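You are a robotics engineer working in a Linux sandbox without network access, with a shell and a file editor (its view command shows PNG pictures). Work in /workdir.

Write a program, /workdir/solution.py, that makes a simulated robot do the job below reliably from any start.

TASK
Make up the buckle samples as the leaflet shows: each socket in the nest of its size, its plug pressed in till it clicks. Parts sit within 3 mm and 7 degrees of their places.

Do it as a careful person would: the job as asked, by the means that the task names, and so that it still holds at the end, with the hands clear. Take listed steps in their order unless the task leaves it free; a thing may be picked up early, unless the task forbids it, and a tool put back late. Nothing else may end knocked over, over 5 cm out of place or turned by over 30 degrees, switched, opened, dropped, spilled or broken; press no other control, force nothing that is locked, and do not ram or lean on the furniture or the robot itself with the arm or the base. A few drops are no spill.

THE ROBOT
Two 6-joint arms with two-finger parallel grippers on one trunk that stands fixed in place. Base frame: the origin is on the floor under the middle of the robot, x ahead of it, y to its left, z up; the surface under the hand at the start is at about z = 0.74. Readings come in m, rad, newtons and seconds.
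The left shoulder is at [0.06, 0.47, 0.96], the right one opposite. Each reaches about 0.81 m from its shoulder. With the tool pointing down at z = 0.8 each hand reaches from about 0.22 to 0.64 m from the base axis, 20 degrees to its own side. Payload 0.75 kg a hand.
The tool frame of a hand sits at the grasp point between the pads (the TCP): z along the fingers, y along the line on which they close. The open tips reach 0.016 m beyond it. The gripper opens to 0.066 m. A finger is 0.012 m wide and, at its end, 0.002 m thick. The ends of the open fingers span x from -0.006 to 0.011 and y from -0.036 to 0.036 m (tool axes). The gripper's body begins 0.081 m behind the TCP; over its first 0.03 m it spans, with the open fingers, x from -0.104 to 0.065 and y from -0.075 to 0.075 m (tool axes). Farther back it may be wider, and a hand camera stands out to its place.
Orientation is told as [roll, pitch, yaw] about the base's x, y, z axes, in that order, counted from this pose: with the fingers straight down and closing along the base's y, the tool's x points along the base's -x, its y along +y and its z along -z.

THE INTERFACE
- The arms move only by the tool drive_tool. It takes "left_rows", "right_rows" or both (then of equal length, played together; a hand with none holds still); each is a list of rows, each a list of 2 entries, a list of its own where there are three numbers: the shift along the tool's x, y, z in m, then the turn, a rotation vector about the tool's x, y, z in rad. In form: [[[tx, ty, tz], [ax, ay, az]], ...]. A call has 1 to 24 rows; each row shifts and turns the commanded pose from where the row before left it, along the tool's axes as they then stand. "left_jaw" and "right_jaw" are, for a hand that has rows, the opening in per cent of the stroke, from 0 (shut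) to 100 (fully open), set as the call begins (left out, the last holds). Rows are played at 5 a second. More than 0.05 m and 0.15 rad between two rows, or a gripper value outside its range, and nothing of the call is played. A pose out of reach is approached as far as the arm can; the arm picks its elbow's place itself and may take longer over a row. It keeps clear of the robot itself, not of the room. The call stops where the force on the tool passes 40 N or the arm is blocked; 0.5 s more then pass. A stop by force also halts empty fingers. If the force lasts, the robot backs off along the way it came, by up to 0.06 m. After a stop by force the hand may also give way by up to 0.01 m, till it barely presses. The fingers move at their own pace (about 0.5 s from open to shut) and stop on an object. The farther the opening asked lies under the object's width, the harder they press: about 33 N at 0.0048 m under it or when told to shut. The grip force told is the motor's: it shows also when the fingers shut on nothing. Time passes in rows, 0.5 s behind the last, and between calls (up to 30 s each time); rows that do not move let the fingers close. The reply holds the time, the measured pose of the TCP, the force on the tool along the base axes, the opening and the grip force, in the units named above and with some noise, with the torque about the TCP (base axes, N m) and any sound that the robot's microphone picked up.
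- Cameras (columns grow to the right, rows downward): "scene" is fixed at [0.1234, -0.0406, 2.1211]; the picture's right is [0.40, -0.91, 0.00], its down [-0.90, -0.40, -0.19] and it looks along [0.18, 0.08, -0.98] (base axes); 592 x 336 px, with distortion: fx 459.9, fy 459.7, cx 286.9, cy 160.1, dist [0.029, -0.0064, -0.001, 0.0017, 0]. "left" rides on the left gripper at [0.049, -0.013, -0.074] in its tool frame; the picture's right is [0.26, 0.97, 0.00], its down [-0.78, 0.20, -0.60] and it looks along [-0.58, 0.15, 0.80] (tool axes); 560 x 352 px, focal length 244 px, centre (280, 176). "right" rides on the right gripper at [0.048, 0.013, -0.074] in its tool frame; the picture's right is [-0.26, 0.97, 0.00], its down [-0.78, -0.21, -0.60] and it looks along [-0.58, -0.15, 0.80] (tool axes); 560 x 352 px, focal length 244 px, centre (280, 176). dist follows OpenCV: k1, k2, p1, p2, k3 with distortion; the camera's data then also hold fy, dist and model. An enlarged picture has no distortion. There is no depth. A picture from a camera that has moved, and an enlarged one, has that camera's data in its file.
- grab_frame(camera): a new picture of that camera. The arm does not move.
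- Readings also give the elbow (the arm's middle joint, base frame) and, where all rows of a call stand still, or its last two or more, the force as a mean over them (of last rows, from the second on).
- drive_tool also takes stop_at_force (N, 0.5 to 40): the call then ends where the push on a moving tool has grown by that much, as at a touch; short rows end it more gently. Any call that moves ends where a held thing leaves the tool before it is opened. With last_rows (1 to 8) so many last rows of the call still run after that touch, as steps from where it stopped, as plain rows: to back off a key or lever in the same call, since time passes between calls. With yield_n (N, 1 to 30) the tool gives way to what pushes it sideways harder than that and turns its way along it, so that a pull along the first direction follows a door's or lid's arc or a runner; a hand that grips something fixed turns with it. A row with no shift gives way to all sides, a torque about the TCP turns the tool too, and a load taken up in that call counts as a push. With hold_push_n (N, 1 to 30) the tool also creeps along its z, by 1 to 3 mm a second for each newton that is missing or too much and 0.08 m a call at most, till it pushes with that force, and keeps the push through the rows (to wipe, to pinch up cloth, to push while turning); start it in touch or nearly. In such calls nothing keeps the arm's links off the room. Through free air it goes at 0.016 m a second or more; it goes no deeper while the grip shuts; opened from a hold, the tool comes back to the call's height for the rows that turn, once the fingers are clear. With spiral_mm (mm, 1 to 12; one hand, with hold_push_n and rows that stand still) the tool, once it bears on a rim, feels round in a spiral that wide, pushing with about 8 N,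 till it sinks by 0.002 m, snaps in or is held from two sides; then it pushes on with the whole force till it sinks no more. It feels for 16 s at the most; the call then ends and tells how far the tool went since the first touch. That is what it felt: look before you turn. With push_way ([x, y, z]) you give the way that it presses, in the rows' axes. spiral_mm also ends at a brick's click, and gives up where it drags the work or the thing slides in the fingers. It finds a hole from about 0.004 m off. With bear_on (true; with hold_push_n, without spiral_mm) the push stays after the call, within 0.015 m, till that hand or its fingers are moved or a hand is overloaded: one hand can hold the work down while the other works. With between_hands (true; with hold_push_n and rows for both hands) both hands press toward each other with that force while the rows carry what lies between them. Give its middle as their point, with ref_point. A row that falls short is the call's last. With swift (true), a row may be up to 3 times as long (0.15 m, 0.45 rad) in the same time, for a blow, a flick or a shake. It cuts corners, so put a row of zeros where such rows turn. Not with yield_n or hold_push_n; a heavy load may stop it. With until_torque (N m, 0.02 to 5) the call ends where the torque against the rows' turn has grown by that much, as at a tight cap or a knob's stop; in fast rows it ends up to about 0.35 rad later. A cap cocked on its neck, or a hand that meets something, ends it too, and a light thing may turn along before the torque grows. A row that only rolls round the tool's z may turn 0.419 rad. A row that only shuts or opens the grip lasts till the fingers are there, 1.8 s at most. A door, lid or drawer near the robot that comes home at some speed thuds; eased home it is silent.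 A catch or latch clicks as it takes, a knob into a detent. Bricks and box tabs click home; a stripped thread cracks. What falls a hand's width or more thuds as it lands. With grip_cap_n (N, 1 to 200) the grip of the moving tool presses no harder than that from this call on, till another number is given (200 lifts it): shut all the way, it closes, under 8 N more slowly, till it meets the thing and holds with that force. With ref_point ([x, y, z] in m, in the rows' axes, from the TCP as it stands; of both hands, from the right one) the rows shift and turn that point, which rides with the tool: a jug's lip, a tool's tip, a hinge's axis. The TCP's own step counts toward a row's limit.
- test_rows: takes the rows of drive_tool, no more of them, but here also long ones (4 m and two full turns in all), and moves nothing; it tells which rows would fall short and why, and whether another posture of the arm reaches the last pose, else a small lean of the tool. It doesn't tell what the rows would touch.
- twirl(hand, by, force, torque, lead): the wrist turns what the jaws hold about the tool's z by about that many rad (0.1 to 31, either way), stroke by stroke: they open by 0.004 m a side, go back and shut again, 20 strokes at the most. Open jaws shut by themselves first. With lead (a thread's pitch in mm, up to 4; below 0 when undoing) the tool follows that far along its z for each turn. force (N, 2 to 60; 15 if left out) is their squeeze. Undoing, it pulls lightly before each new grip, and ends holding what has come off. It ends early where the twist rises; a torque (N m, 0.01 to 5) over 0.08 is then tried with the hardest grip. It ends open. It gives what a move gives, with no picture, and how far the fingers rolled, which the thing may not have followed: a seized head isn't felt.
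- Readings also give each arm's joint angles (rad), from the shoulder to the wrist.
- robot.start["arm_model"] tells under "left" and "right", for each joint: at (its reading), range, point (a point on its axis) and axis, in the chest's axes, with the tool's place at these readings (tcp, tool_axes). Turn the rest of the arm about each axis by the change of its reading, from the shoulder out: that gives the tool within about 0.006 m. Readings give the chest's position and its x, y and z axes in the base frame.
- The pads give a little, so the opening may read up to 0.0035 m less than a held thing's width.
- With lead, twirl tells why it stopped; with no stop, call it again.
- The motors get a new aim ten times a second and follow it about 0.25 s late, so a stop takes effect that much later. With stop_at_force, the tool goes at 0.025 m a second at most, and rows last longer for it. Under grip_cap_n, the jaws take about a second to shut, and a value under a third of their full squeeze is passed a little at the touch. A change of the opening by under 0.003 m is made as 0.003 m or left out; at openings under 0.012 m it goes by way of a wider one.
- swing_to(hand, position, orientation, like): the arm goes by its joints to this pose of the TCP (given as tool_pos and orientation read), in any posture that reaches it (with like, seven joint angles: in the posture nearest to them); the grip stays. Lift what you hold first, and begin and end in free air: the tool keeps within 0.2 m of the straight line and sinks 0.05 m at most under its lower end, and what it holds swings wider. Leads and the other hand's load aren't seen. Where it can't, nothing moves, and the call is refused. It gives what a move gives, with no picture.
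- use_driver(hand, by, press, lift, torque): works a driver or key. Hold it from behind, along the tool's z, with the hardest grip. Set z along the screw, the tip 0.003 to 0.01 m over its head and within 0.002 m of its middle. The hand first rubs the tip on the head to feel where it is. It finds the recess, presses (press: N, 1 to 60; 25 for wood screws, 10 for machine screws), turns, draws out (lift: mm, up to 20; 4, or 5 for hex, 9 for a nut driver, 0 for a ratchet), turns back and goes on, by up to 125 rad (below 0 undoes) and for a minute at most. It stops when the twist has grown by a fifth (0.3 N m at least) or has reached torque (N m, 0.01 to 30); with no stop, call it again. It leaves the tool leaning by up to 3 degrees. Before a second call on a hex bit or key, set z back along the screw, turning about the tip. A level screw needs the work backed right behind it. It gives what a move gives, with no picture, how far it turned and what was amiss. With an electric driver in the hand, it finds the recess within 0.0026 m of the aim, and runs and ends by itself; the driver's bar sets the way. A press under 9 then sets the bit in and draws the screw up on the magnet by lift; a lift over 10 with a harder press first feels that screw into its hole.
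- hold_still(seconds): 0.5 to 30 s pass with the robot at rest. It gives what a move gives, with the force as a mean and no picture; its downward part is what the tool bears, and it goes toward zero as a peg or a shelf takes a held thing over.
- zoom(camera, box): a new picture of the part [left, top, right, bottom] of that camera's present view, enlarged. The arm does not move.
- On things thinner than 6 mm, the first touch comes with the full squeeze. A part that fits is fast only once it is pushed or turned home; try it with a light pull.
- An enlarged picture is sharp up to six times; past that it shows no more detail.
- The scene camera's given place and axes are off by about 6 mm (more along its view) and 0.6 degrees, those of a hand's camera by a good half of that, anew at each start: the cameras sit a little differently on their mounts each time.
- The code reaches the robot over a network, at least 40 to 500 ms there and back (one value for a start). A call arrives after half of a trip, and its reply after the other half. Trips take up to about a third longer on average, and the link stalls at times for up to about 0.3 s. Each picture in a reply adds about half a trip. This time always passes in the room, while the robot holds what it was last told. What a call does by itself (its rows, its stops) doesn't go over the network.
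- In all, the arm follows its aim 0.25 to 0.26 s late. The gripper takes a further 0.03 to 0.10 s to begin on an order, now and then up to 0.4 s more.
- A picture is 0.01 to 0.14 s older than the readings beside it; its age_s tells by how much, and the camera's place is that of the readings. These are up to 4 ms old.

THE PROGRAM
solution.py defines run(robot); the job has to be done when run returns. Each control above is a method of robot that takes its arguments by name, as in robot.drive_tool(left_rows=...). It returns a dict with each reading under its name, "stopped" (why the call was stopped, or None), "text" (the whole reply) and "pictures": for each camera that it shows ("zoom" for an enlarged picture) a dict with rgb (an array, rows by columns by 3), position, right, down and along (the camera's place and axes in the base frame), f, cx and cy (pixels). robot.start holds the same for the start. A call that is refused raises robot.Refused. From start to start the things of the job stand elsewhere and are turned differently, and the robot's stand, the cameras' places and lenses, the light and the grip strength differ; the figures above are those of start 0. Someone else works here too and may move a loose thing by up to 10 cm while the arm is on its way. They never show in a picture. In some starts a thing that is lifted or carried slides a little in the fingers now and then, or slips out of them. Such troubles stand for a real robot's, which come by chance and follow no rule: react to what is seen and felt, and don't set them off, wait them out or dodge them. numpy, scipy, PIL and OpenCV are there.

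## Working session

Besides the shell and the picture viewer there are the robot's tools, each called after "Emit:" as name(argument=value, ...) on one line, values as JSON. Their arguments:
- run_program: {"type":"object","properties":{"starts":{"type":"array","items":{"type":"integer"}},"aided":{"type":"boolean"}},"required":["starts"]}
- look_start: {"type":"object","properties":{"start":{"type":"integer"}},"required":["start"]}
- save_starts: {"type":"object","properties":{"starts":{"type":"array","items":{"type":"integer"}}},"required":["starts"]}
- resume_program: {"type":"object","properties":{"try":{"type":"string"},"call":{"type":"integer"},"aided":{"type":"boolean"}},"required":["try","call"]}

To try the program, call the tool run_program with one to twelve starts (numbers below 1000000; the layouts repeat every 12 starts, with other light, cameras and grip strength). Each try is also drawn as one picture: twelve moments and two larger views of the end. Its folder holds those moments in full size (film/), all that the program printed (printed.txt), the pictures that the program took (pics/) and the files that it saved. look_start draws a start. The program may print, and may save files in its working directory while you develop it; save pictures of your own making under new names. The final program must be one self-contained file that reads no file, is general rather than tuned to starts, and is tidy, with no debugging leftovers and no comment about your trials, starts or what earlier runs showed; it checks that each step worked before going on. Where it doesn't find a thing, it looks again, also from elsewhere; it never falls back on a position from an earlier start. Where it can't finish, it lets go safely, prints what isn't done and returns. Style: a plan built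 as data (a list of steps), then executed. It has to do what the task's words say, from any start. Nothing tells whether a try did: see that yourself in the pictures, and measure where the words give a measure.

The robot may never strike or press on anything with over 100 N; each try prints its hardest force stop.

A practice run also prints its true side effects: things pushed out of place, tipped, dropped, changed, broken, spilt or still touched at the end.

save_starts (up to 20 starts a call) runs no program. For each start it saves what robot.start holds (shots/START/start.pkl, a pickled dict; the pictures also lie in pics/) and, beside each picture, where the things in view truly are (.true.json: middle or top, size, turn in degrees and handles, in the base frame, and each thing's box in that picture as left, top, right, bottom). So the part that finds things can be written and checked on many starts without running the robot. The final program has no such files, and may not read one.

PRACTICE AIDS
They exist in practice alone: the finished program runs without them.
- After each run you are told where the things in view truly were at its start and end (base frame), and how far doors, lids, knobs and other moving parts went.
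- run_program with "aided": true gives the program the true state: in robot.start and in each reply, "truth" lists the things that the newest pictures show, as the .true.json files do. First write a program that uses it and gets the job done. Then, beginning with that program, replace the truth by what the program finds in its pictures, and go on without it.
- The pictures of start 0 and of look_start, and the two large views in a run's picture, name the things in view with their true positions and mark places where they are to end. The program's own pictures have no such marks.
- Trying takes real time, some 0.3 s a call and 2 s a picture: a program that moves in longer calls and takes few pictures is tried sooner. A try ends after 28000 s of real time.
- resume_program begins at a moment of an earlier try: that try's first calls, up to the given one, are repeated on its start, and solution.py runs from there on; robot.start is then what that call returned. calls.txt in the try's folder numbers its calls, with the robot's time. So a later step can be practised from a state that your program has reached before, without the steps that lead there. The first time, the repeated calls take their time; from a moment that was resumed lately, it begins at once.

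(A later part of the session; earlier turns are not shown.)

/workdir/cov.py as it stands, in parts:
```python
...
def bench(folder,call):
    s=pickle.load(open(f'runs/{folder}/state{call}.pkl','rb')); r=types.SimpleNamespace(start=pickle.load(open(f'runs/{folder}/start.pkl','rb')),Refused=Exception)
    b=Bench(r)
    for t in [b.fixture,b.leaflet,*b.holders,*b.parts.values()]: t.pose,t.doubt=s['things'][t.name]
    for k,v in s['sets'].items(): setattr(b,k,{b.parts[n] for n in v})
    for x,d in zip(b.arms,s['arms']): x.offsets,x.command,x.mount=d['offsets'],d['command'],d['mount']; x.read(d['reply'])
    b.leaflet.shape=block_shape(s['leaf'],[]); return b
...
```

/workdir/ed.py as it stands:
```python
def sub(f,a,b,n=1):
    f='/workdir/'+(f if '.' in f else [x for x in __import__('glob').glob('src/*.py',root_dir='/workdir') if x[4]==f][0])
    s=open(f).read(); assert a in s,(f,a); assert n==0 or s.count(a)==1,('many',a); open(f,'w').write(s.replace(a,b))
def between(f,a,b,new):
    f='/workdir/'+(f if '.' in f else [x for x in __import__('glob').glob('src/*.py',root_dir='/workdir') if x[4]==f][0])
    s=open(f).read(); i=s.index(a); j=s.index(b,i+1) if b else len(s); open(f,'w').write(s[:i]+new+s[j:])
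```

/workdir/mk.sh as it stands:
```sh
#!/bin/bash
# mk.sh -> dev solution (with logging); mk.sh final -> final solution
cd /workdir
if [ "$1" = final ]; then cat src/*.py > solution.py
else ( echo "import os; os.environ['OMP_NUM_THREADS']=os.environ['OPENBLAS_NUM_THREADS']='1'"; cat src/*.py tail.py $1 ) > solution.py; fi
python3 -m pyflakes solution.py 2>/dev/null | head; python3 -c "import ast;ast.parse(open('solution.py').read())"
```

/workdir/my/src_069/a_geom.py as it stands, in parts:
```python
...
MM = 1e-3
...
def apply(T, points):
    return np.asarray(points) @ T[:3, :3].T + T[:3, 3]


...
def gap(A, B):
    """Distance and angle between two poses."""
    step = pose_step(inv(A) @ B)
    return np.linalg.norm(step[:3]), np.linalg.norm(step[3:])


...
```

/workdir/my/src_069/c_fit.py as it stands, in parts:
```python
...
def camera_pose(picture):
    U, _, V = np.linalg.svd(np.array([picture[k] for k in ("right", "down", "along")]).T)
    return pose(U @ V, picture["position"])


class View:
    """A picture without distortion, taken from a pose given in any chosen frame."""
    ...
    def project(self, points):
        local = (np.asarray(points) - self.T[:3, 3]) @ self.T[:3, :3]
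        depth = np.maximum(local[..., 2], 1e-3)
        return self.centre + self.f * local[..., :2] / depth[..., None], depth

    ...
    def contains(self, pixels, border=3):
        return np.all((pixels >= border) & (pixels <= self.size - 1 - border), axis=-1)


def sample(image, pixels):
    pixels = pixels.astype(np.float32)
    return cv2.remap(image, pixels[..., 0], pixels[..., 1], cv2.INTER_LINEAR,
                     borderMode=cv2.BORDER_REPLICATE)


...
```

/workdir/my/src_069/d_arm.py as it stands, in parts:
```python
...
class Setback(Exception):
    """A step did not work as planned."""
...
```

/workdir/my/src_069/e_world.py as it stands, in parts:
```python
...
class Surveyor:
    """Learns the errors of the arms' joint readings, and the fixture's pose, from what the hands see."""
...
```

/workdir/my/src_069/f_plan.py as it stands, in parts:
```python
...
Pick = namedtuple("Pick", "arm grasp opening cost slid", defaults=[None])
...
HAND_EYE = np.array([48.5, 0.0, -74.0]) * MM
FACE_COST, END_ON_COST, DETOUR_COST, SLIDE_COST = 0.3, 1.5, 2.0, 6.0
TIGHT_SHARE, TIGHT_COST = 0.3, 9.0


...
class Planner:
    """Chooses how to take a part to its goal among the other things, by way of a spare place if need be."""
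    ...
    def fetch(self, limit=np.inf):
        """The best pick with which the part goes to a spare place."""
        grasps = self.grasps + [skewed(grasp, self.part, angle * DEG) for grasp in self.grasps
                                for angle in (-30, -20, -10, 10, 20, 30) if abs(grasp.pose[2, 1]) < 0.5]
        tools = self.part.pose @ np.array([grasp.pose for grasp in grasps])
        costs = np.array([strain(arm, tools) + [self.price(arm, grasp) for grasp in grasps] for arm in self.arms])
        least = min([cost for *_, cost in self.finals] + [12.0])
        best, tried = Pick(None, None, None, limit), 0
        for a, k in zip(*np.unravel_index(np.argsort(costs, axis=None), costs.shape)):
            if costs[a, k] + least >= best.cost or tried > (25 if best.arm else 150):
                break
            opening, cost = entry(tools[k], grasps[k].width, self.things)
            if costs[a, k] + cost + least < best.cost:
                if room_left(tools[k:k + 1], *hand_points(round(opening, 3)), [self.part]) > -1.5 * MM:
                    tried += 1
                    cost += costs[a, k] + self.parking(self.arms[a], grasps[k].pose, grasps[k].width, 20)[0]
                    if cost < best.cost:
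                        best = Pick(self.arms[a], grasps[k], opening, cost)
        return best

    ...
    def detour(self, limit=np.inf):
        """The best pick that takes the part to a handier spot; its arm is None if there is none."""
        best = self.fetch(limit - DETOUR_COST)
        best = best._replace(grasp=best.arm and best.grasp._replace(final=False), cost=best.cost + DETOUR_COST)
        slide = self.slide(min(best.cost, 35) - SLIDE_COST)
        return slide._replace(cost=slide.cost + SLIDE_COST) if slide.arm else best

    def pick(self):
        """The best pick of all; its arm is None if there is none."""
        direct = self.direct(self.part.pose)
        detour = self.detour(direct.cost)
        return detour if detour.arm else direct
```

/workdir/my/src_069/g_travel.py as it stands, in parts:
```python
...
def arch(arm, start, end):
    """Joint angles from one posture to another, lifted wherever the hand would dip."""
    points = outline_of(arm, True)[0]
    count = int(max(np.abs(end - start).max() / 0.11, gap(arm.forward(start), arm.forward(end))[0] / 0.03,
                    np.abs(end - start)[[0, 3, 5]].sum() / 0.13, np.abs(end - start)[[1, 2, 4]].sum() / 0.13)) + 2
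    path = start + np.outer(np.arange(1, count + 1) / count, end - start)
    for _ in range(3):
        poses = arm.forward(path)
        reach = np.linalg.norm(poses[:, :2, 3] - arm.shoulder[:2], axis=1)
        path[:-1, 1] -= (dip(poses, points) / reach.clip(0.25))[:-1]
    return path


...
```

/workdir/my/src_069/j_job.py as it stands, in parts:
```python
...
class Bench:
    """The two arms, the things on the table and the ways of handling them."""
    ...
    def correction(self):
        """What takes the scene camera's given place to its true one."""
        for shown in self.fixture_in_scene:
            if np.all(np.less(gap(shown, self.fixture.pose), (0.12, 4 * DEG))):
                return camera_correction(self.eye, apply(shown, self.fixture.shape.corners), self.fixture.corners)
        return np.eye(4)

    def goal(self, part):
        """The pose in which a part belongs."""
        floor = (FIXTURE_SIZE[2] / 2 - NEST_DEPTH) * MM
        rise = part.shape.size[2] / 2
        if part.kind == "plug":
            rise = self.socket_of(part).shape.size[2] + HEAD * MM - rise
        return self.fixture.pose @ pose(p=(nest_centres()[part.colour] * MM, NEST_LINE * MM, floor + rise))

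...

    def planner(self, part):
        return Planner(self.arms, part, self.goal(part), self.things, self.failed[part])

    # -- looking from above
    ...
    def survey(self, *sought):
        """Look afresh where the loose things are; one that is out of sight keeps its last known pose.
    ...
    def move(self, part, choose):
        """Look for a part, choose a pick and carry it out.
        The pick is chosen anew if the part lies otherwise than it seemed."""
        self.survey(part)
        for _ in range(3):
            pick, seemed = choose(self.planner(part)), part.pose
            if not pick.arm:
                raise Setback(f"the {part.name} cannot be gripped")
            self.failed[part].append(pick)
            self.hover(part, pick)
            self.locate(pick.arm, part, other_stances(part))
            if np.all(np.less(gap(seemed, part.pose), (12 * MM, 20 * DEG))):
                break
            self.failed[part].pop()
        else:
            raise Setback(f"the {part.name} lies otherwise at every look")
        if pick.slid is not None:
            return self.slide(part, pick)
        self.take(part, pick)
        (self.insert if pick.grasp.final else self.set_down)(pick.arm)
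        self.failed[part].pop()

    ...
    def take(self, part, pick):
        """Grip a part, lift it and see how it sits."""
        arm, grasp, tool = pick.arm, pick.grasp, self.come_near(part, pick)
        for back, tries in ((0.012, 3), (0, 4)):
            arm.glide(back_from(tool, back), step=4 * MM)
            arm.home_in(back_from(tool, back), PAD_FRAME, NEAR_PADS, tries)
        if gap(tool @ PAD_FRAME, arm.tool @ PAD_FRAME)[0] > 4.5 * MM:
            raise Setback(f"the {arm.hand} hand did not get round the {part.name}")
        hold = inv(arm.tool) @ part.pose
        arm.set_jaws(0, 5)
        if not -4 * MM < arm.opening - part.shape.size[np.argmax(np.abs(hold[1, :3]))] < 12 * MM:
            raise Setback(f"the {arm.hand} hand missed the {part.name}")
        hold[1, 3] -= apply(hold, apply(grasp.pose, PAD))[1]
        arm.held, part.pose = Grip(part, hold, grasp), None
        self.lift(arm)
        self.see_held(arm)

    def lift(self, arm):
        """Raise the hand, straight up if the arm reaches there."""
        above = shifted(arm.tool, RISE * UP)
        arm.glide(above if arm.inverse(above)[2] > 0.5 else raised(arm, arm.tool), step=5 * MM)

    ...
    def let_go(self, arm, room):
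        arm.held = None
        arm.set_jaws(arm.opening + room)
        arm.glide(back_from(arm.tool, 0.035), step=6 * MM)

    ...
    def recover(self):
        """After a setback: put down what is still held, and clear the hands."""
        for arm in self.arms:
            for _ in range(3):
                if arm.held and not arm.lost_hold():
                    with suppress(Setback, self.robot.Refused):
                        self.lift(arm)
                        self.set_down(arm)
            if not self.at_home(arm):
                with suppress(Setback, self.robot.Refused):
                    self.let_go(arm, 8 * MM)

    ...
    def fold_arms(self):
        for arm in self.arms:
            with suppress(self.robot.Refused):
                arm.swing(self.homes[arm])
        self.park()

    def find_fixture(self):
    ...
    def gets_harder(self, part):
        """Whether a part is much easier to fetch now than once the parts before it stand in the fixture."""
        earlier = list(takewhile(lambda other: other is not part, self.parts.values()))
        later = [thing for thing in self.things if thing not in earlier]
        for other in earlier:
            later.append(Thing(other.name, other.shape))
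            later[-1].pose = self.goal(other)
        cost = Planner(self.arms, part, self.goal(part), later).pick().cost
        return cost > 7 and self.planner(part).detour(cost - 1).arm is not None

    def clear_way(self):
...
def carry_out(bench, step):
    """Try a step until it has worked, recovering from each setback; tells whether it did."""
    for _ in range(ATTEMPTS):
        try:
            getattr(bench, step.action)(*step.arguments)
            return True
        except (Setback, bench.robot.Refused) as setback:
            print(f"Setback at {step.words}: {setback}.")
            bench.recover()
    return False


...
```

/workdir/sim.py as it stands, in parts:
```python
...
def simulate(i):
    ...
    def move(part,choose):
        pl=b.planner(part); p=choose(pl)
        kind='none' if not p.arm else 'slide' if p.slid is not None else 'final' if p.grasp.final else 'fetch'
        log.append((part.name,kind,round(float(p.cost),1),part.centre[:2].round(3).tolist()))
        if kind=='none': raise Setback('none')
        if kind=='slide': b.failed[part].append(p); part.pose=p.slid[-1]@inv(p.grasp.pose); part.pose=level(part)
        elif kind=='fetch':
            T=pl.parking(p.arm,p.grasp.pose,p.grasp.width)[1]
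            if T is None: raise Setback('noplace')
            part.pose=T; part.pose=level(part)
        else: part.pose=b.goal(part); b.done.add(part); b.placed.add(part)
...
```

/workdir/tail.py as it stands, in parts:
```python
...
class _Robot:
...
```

```bash
cd /workdir; python3 - <<'E'
from ed import *
sub('f','''FACE_COST, END_ON_COST, DETOUR_COST, SLIDE_COST = 0.3, 1.5, 2.0, 6.0
TIGHT_SHARE, TIGHT_COST = 0.3, 9.0
''','''FACE_COST, END_ON_COST, DETOUR_COST, SLIDE_COST, REPEAT_COST = 0.3, 1.5, 2.0, 6.0, 1.5
TIGHT_SHARE, TIGHT_COST, HARD, HOPELESS = 0.3, 9.0, 13.0, 29.0
''')
sub('f','''                        best = Pick(self.arms[a], grasps[k], opening, cost)
''','''                        best = Pick(self.arms[a], grasps[k]._replace(final=False), opening, cost)
''')
sub('f','''        best = self.fetch(limit - DETOUR_COST)
        best = best._replace(grasp=best.arm and best.grasp._replace(final=False), cost=best.cost + DETOUR_COST)
        slide = self.slide(min(best.cost, 35) - SLIDE_COST)
        return slide._replace(cost=slide.cost + SLIDE_COST) if slide.arm else best
''','''        fetch = self.fetch(limit - DETOUR_COST)
        extra = SLIDE_COST + REPEAT_COST * sum(old.slid is not None for old in self.failed)
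        slide = self.slide(min(fetch.cost + DETOUR_COST - extra, HOPELESS))
        return slide._replace(cost=slide.cost + extra) if slide.arm else fetch._replace(cost=fetch.cost + DETOUR_COST)
''')
sub('j','''    def planner(self, part):
        return Planner(self.arms, part, self.goal(part), self.things, self.failed[part])
''','''    def planner(self, part, without=()):
        things = [thing for thing in self.things if thing not in without]
        return Planner(self.arms, part, self.goal(part), things, self.failed[part])

    def in_the_way(self, part, cost):
        """A loose part nearby that can be fetched, and that is among those which make a pick cost so much."""
        distances = {other: gap(other.pose, part.pose)[0] for other in self.parts.values()
                     if other is not part and other.pose is not None and other not in self.placed}
        gone = []
        for other in sorted(distances, key=distances.get):
            if distances[other] < 0.2 and self.planner(other).fetch(HARD - 3).arm:
                gone.append(other)
                if self.planner(part, gone).pick().cost < cost - 4:
                    return other
        return None
''')
sub('j','''        """Look for a part, choose a pick and carry it out.
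        The pick is chosen anew if the part lies otherwise than it seemed."""
''','''        """Look for a part, choose a pick and carry it out, or else fetch away a neighbour that is in the way.
        The pick is chosen anew if the part lies otherwise than it seemed."""
''')
sub('j','''            if not pick.arm:
                raise Setback(f"the {part.name} cannot be gripped")
''','''            neighbour = pick.cost > HARD and choose is not Planner.fetch and self.in_the_way(part, pick.cost)
            if neighbour:
                return self.move(neighbour, Planner.fetch)
            if not pick.arm:
                raise Setback(f"the {part.name} cannot be gripped")
''')
sub('j','''        return cost > 7 and self.planner(part).detour(cost - 1).arm is not None
''','''        if cost <= 7:
            return False
        return bool(self.planner(part).detour(cost - 1).arm or cost > HARD and self.in_the_way(part, cost))
''')
sub('j','''            for _ in range(3):
                if part.pose is None or not self.gets_harder(part):''','''            for _ in range(5):
                if part.pose is None or not self.gets_harder(part):''')
sub('sim.py','''        kind='none' if''','''        nb=p.cost>HARD and choose is not Planner.fetch and b.in_the_way(part,p.cost)
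        if nb: log.append((part.name,'blocked',round(float(p.cost),1),nb.name)); return move(nb,Planner.fetch)
        kind='none' if''')
E
H=$(grep " OK " my/sim1.txt | grep -E "'final', [0-9]{2}|'(fetch|slide)', [0-9]{2}" | cut -d' ' -f1 | tr '\n' ' '); echo $H; timeout 570 python3 sim.py 67 72 133 142 $H 2>&1 | cut -c1-520
```

```text
17 25 28 29 33 43 48 87 95 102 132 153 155 157 167 182 190 208
72 0.0 OK t39 [('white plug', 'blocked', 17.5, 'green socket'), ('green socket', 'fetch', 1.4, [0.616, 0.073]), ('white plug', 'slide', 8.8, [0.626, 0.019]), '|', ('red plug', 'fetch', 5.9, [0.642, -0.109]), ('blue plug', 'fetch', 5.7, [0.664, -0.227]), ('black socket', 'fetch', 3.7, [0.661, 0.359])]
67 0.1 OK t52 [('red plug', 'blocked', inf, 'blue plug'), ('blue plug', 'fetch', 4.2, [0.572, -0.161]), '|', ('white plug', 'fetch', 4.4, [0.372, -0.063]), ('red plug', 'slide', 25.9, [0.682, -0.081]), ('red plug', 'fetch', 8.5, [0.68, -0.192]), ('green plug', 'fetch', 5.9, [0.428, -0.166]), ('black socket', 'fetch', 4.1, [0.668, 0.121])]
133 0.0 OK t35 [('white plug', 'slide', 11.9, [0.669, 0.072]), '|', ('white plug', 'fetch', 8.2, [0.629, 0.112]), ('red plug', 'fetch', 4.2, [0.455, -0.207]), ('blue plug', 'fetch', 5.6, [0.641, -0.21]), ('black socket', 'fetch', 2.7, [0.44, 0.117])]
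142 -0.05 OK t42 [('white plug', 'blocked', 16.0, 'black socket'), ('black socket', 'fetch', 1.8, [0.636, 0.065]), ('white plug', 'slide', 7.7, [0.622, 0.02]), '|', ('red plug', 'slide', 10.6, [0.599, -0.048]), ('red plug', 'fetch', 6.5, [0.621, -0.027])]
17 0.1 OK t39 [('white plug', 'blocked', 20.8, 'blue socket'), ('blue socket', 'fetch', 0.4, [0.632, 0.14]), '|', ('white plug', 'slide', 8.4, [0.665, 0.1]), ('white plug', 'fetch', 5.0, [0.607, 0.159]), ('red plug', 'fetch', 4.3, [0.319, -0.241]), ('blue plug', 'fetch', 5.7, [0.676, -0.126]), ('green plug', 'fetch', 6.2, [0.54, -0.174]), ('black socket', 'fetch', 3.6, [0.395, 0.049])]
25 0.2 OK t22 [('white plug', 'slide', 10.0, [0.644, 0.057]), '|', ('white plug', 'fetch', 5.4, [0.616, 0.106]), ('red plug', 'fetch', 4.8, [0.423, -0.132])]
28 0.2 OK t39 ['|', ('white plug', 'fetch', 4.4, [0.402, -0.102]), ('red plug', 'slide', 7.0, [0.599, 0.201]), ('red plug', 'fetch', 4.7, [0.607, 0.226]), ('blue plug', 'fetch', 11.6, [0.627, -0.036]), ('black plug', 'fetch', 7.9, [0.579, -0.03])]
29 0.2 OK t55 ['|', ('white plug', 'slide', 18.7, [0.656, -0.077]), ('white plug', 'fetch', 5.4, [0.635, -0.154]), ('blue plug', 'fetch', 5.7, [0.593, -0.066]), ('black plug', 'fetch', 7.5, [0.546, -0.06])]
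33 0.2 OK t30 [('blue plug', 'blocked', 16.2, 'black plug'), ('black plug', 'fetch', 6.1, [0.62, -0.042]), '|', ('red plug', 'slide', 6.4, [0.433, -0.116]), ('red plug', 'fetch', 4.5, [0.407, -0.101]), ('blue plug', 'fetch', 9.9, [0.664, -0.024])]
48 0.05 OK t25 [('red plug', 'slide', 12.2, [0.635, -0.013]), '|', ('red plug', 'fetch', 4.8, [0.615, -0.085]), ('blue plug', 'fetch', 5.9, [0.564, -0.233]), ('black socket', 'fetch', 3.0, [0.335, 0.395])]
43 -0.05 OK t39 [('red plug', 'blocked', 15.2, 'white socket'), ('white socket', 'fetch', 0.6, [0.608, 0.097]), ('red plug', 'slide', 7.6, [0.605, 0.024]), ('red plug', 'fetch', 4.9, [0.604, 0.105]), '|', ('red socket', 'fetch', 6.7, [0.663, -0.122]), ('blue socket', 'fetch', 2.9, [0.383, 0.191])]
87 0.0 OK t22 ['|', ('white plug', 'slide', 10.9, [0.601, 0.023]), ('green socket', 'fetch', 2.9, [0.555, 0.333]), ('black socket', 'fetch', 2.9, [0.659, 0.342])]
95 0.0 OK t32 [('red socket', 'fetch', 4.3, [0.636, 0.032]), ('red plug', 'slide', 13.3, [0.683, -0.087]), '|', ('white plug', 'fetch', 6.3, [0.333, -0.121]), ('red plug', 'fetch', 4.4, [0.612, -0.127]), ('green socket', 'fetch', 2.8, [0.38, 0.19]), ('black socket', 'fetch', 2.8, [0.282, 0.331])]
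102 0.0 OK t27 [('black socket', 'fetch', 4.8, [0.62, 0.008]), '|', ('white plug', 'slide', 10.0, [0.658, 0.066]), ('red plug', 'fetch', 4.1, [0.315, -0.034])]
132 -0.05 OK t27 [('white plug', 'blocked', 13.4, 'green socket'), ('green socket', 'fetch', 0.6, [0.628, -0.107]), '|', ('white plug', 'slide', 8.1, [0.626, -0.051]), ('white plug', 'fetch', 4.6, [0.598, -0.1]), ('red plug', 'fetch', 4.0, [0.301, -0.321])]
153 -0.05 OK t25 ['|', ('white socket', 'fetch', 2.9, [0.633, -0.063]), ('white plug', 'fetch', 4.0, [0.43, -0.131]), ('red socket', 'fetch', 3.7, [0.305, 0.227]), ('red plug', 'slide', 12.7, [0.677, -0.073]), ('red plug', 'fetch', 5.0, [0.626, -0.129]), ('blue socket', 'fetch', 3.1, [0.475, 0.106]), ('green socket', 'fetch', 3.1, [0.646, 0.114]), ('black socket', 'fetch', 2.9, [0.284, 0.283])]
155 0.0 OK t35 [('red plug', 'blocked', 18.2, 'black socket'), ('black socket', 'fetch', 5.2, [0.641, 0.057]), ('red plug', 'slide', 9.0, [0.621, 0.012]), ('red plug', 'fetch', 5.0, [0.62, 0.093]), '|', ('white plug', 'fetch', 4.6, [0.515, -0.361])]
157 0.05 OK t59 [('green socket', 'fetch', 3.8, [0.589, 0.062]), '|', ('white plug', 'fetch', 4.2, [0.388, -0.122]), ('red plug', 'slide', 29.6, [0.664, -0.084]), ('red plug', 'slide', 17.5, [0.617, -0.045]), ('red plug', 'fetch', 9.5, [0.594, -0.067]), ('blue plug', 'fetch', 5.7, [0.619, -0.154]), ('black socket', 'fetch', 3.0, [0.331, 0.24])]
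167 0.05 OK t43 [('white plug', 'slide', 11.4, [0.64, -0.133]), '|', ('white plug', 'fetch', 6.3, [0.6, -0.07]), ('red plug', 'fetch', 4.2, [0.483, -0.301]), ('blue plug', 'fetch', 5.9, [0.583, -0.198]), ('black socket', 'fetch', 3.1, [0.312, 0.379])]
182 0.05 OK t50 [('white plug', 'blocked', 14.5, 'blue socket'), ('blue socket', 'fetch', 0.5, [0.606, 0.12]), '|', ('white plug', 'slide', 10.1, [0.635, 0.047]), ('white plug', 'fetch', 5.1, [0.628, 0.126]), ('blue plug', 'fetch', 5.7, [0.623, -0.224]), ('black socket', 'fetch', 3.0, [0.325, 0.335])]
190 0.0 OK t61 [('red plug', 'slide', 13.3, [0.679, -0.125]), '|', ('white plug', 'fetch', 4.5, [0.457, -0.141]), ('red socket', 'fetch', 5.5, [0.625, 0.064]), ('red plug', 'fetch', 7.4, [0.596, -0.125]), ('blue plug', 'fetch', 5.6, [0.629, -0.218]), ('green socket', 'fetch', 2.9, [0.305, 0.32])]
208 0.0 OK t25 [('red plug', 'slide', 11.3, [0.632, 0.031]), '|', ('white plug', 'fetch', 4.4, [0.3, -0.2]), ('red plug', 'fetch', 4.8, [0.603, 0.138]), ('blue plug', 'fetch', 5.8, [0.676, -0.262])]
```

```bash
cd /workdir; python3 - <<'E'
from ed import *
sub('j','for back, tries in ((0.012, 3), (0, 4)):','for back, tries in ((0.012, 3), (0, 6)):')
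sub('j','''    """Try a step until it has worked, recovering from each setback; tells whether it did."""
''','''    """Try a step until it has worked, with the hands made safe after whatever goes wrong; tells whether it did."""
''')
sub('j','''        except (Setback, bench.robot.Refused) as setback:
''','''        except Exception as setback:
''')
sub('j','''                    with suppress(Setback, self.robot.Refused):
                        self.lift(arm)''','''                    with suppress(Exception):
                        self.lift(arm)''')
sub('j','''                with suppress(Setback, self.robot.Refused):
                    self.let_go(arm, 8 * MM)''','''                with suppress(Exception):
                    self.let_go(arm, 8 * MM)''')
E
cat > e23.py <<'E'
HARD=4.0
_used=[]
def _itw(b,part,cost):
    if len(_used)>=3: return None
    o=min((o for o in b.parts.values() if o is not part and o.pose is not None and o not in b.placed and o not in _used),key=lambda o:gap(o.pose,part.pose)[0],default=None)
    _used.append(o); print('forced neighbour',part.name,'->',o and o.name); return o
Bench.in_the_way=_itw
E
./mk.sh e23.py
```

```text
(no output)
```

Emit:
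run_program(starts=[7,8], aided=true)

```text
start 7: the program ran to its end; ended at 1117 s after 648 calls; force stops 0; side effects: none; picture: runs/070_start7/film.png
truly, at the start (base frame, m): white buckle socket middle [0.374, 0.113, 0.76], turned 83.0 degrees; red buckle socket middle [0.663, 0.412, 0.761], turned -76.0 degrees; blue buckle socket middle [0.452, 0.398, 0.762], turned -11.0 degrees; green buckle socket middle [0.455, 0.205, 0.764], turned 30.0 degrees; black buckle socket middle [0.404, 0.055, 0.766], turned -151.0 degrees; white buckle plug middle [0.636, -0.057, 0.745], turned 74.0 degrees; red buckle plug middle [0.425, -0.102, 0.746], turned -31.0 degrees; blue buckle plug middle [0.633, -0.223, 0.778], turned -88.0 degrees; green buckle plug middle [0.489, -0.227, 0.777], turned -88.0 degrees; black buckle plug middle [0.585, -0.224, 0.774], turned -88.0 degrees; plug holder middle [0.537, -0.226, 0.758], turned -88.0 degrees; socket holder middle [0.551, 0.295, 0.748], turned -90.0 degrees
truly, at the end (base frame, m): white buckle socket middle [0.542, 0.181, 0.77], turned 90.0 degrees; red buckle socket middle [0.542, 0.129, 0.771], turned -90.0 degrees; blue buckle socket middle [0.542, 0.071, 0.772], turned -90.0 degrees; green buckle socket middle [0.542, 0.007, 0.774], turned 90.0 degrees; black buckle socket middle [0.542, -0.066, 0.776], turned -90.0 degrees; white buckle plug middle [0.542, 0.181, 0.79], turned 90.0 degrees; red buckle plug middle [0.542, 0.129, 0.791], turned 90.0 degrees; blue buckle plug middle [0.542, 0.071, 0.792], turned -90.0 degrees; green buckle plug middle [0.542, 0.007, 0.793], turned -90.0 degrees; black buckle plug middle [0.542, -0.066, 0.796], turned -90.0 degrees
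forced neighbour white plug -> blue plug
forced neighbour white plug -> black plug
forced neighbour white plug -> red plug
All five buckles are made up.

start 8: the program ran to its end; ended at 1032 s after 616 calls; force stops 0; side effects: none; picture: runs/070_start8/film.png
truly, at the start (base frame, m): white buckle socket middle [0.442, 0.211, 0.76], turned -57.0 degrees; red buckle socket middle [0.317, 0.389, 0.761], turned -161.0 degrees; blue buckle socket middle [0.656, 0.212, 0.762], turned -163.0 degrees; green buckle socket middle [0.649, 0.491, 0.764], turned -88.0 degrees; black buckle socket middle [0.316, 0.16, 0.766], turned -41.0 degrees; white buckle plug middle [0.476, 0.282, 0.745], turned 141.0 degrees; red buckle plug middle [0.363, 0.045, 0.746], turned 124.0 degrees; blue buckle plug middle [0.648, -0.018, 0.778], turned -67.0 degrees; green buckle plug middle [0.515, -0.074, 0.777], turned -67.0 degrees; black buckle plug middle [0.604, -0.037, 0.774], turned -67.0 degrees; socket holder middle [0.529, 0.429, 0.748], turned -71.0 degrees
truly, at the end (base frame, m): white buckle socket middle [0.542, 0.331, 0.77], turned -90.0 degrees; red buckle socket middle [0.542, 0.28, 0.771], turned 90.0 degrees; blue buckle socket middle [0.542, 0.222, 0.772], turned 90.0 degrees; green buckle socket middle [0.542, 0.157, 0.774], turned 90.0 degrees; black buckle socket middle [0.542, 0.084, 0.776], turned -90.0 degrees; white buckle plug middle [0.542, 0.331, 0.79], turned 90.0 degrees; red buckle plug middle [0.542, 0.28, 0.791], turned 90.0 degrees; blue buckle plug middle [0.542, 0.222, 0.792], turned -90.0 degrees; green buckle plug middle [0.542, 0.157, 0.793], turned -90.0 degrees; black buckle plug middle [0.542, 0.084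, 0.796], turned -89.0 degrees
forced neighbour blue plug -> black plug
forced neighbour blue plug -> green plug
forced neighbour blue plug -> blue socket
All five buckles are made up.
```

```bash
cd /workdir; cat > e24.py <<'E'
def run(robot):
    b=Bench(_Robot(robot)); b.fold_arms(); b.find_fixture(); b.surveyor=Surveyor(b.arms,b.fixture); b.survey()
    p=robot.zoom(camera='scene',box=[0,0,*robot.start['pictures']['scene']['rgb'].shape[1::-1]])['pictures']['zoom']
    v=View(p,camera_pose(p)); px=v.project(b.leaflet.corners)[0]; lo=px.min(0).clip(0); hi=np.minimum(px.max(0),v.size)
    mid=(lo+hi)/2; L=b.leaflet.pose
    W,H=1380,960; u,w=np.meshgrid(np.linspace(.23,-.23,W),np.linspace(.16,-.16,H)); P=apply(L,np.dstack([u*0-.02,u,w])); out=np.zeros((H,W,3),np.uint8)
    for x0 in np.linspace(lo[0],hi[0]-100,3):
        for y0 in np.linspace(lo[1],hi[1]-60,4):
            q=robot.zoom(camera='scene',box=[int(x0),int(y0),int(x0)+100,int(y0)+60])['pictures']['zoom']; z=View(q,b.correction@camera_pose(q)); pp=z.project(P)[0]; m=z.contains(pp); out[m]=sample(z.rgb,pp)[m]
    cv2.imwrite('leaf.png',out[:,:,::-1])
E
./mk.sh e24.py
```

```text
(no output)
```

Emit:
run_program(starts=[1,5], aided=true)

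```text
start 1: the program ran to its end; ended at 14 s after 31 calls; force stops 0; side effects: none; picture: runs/071_start1/film.png
truly, at the start (base frame, m): white buckle socket middle [0.572, 0.309, 0.76], turned 37.0 degrees; red buckle socket middle [0.651, -0.044, 0.761], turned -126.0 degrees; blue buckle socket middle [0.417, 0.047, 0.762], turned 42.0 degrees; green buckle socket middle [0.371, 0.083, 0.764], turned -86.0 degrees; black buckle socket middle [0.632, 0.269, 0.766], turned 72.0 degrees; white buckle plug middle [0.396, -0.315, 0.745], turned 134.0 degrees; red buckle plug middle [0.477, -0.071, 0.746], turned -5.0 degrees; blue buckle plug middle [0.677, -0.281, 0.778], turned -86.0 degrees; green buckle plug middle [0.533, -0.29, 0.777], turned -86.0 degrees; black buckle plug middle [0.629, -0.284, 0.774], turned -86.0 degrees; socket holder middle [0.551, 0.195, 0.748], turned -90.0 degrees; plug holder middle [0.581, -0.287, 0.758], turned -86.0 degrees
truly, at the end (base frame, m): white buckle socket middle [0.572, 0.309, 0.76], turned 37.0 degrees; red buckle socket middle [0.651, -0.044, 0.761], turned -126.0 degrees; blue buckle socket middle [0.417, 0.047, 0.762], turned 42.0 degrees; green buckle socket middle [0.371, 0.083, 0.764], turned -86.0 degrees; black buckle socket middle [0.632, 0.269, 0.766], turned 72.0 degrees; white buckle plug middle [0.396, -0.315, 0.745], turned 134.0 degrees; red buckle plug middle [0.477, -0.071, 0.746], turned -5.0 degrees; blue buckle plug middle [0.677, -0.281, 0.778], turned -86.0 degrees; green buckle plug middle [0.533, -0.29, 0.777], turned -86.0 degrees; black buckle plug middle [0.629, -0.284, 0.774], turned -86.0 degrees

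start 5: the program ran to its end; ended at 14 s after 29 calls; force stops 0; side effects: none; picture: runs/071_start5/film.png
truly, at the start (base frame, m): white buckle socket middle [0.445, -0.025, 0.76], turned 40.0 degrees; red buckle socket middle [0.638, 0.006, 0.761], turned -44.0 degrees; blue buckle socket middle [0.344, 0.075, 0.762], turned 176.0 degrees; green buckle socket middle [0.613, 0.089, 0.764], turned 107.0 degrees; black buckle socket middle [0.287, 0.212, 0.766], turned -26.0 degrees; white buckle plug middle [0.49, -0.271, 0.745], turned 85.0 degrees; red buckle plug middle [0.422, 0.106, 0.746], turned 121.0 degrees; blue buckle plug middle [0.66, -0.174, 0.778], turned -90.0 degrees; green buckle plug middle [0.516, -0.174, 0.777], turned -90.0 degrees; black buckle plug middle [0.612, -0.174, 0.774], turned -90.0 degrees; plug holder middle [0.564, -0.174, 0.758], turned -90.0 degrees; socket holder middle [0.551, 0.295, 0.748], turned -90.0 degrees
truly, at the end (base frame, m): white buckle socket middle [0.445, -0.025, 0.76], turned 40.0 degrees; red buckle socket middle [0.638, 0.006, 0.761], turned -44.0 degrees; blue buckle socket middle [0.344, 0.075, 0.762], turned 176.0 degrees; green buckle socket middle [0.613, 0.089, 0.764], turned 107.0 degrees; black buckle socket middle [0.287, 0.212, 0.766], turned -26.0 degrees; white buckle plug middle [0.49, -0.271, 0.745], turned 85.0 degrees; red buckle plug middle [0.422, 0.106, 0.746], turned 121.0 degrees; blue buckle plug middle [0.66, -0.174, 0.778], turned -90.0 degrees; green buckle plug middle [0.516, -0.174, 0.777], turned -90.0 degrees; black buckle plug middle [0.612, -0.174, 0.774], turned -90.0 degrees
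```

```bash
cd /workdir; python3 -c "
import cv2,numpy as np
a=[cv2.resize(cv2.imread(f'runs/071_start{s}/leaf.png'),(1150,800),interpolation=cv2.INTER_AREA) for s in (1,5)]
cv2.imwrite('my/a.png',np.vstack(a))"
```

```text
(no output)
```

View /workdir/my/a.png

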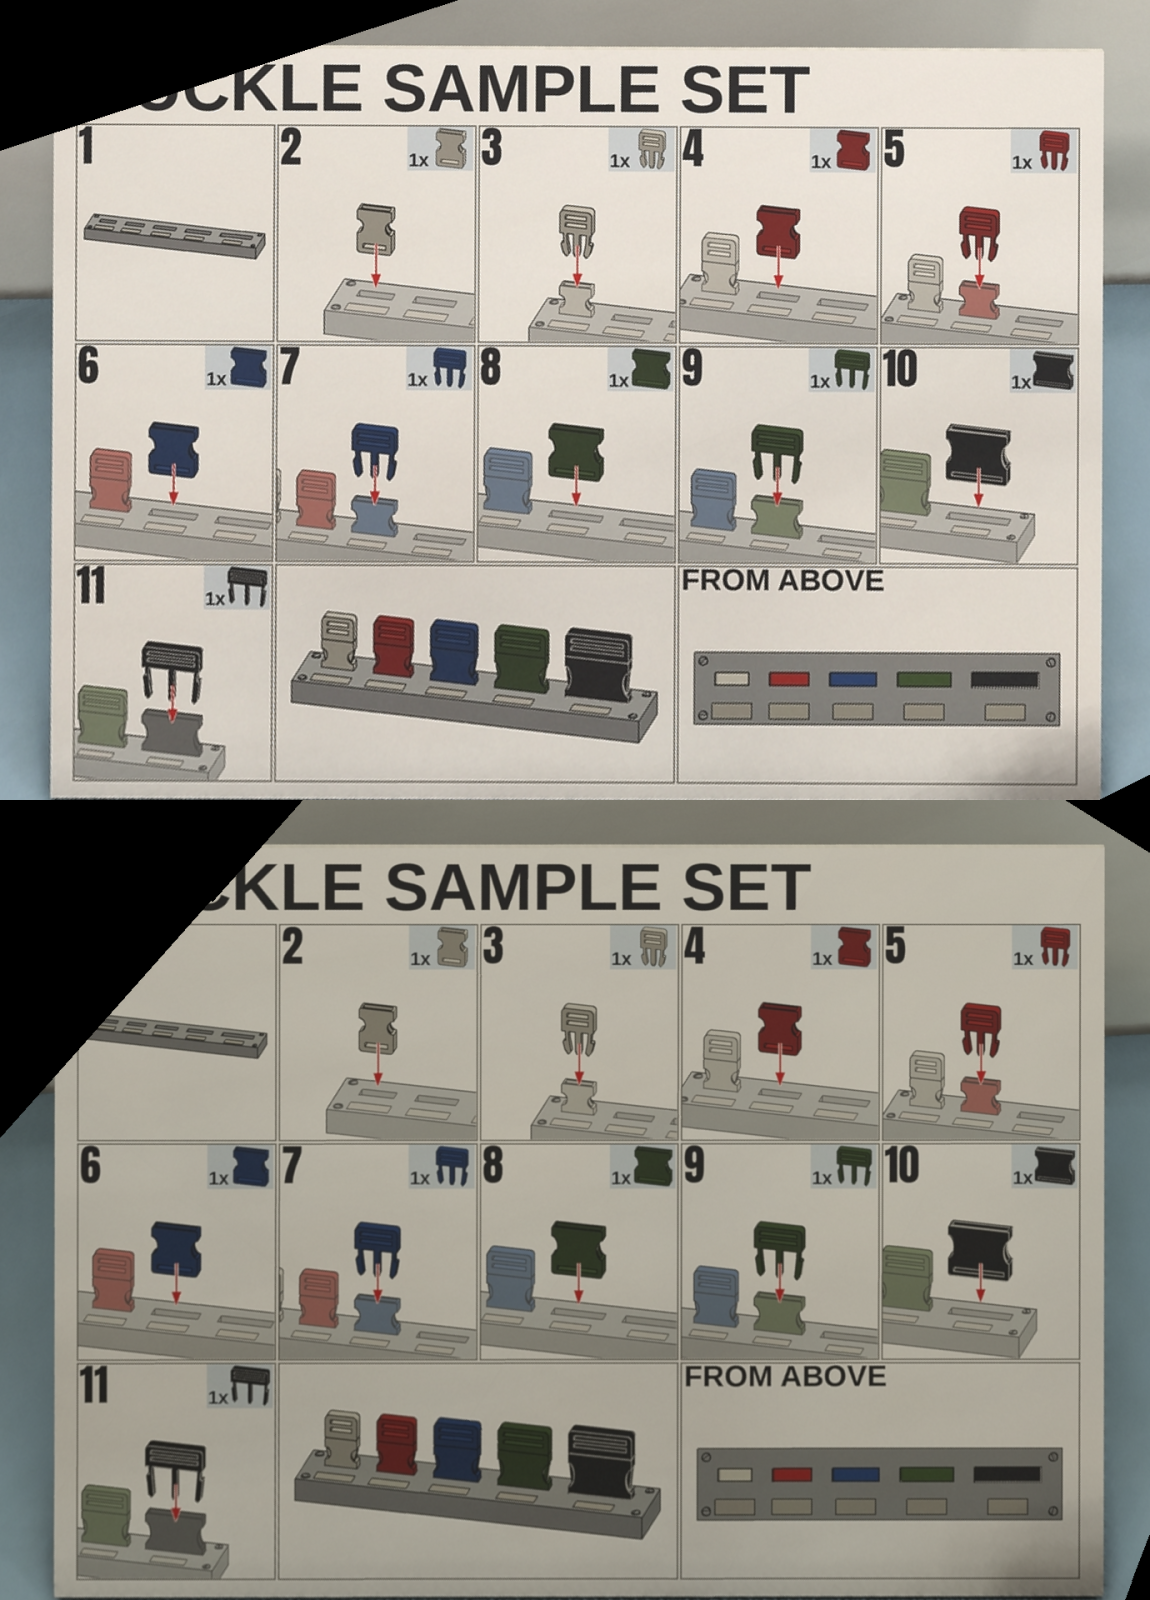

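```bash
cd /workdir; ./mk.sh; cp -r src my/src_072
```

```text
(no output)
```

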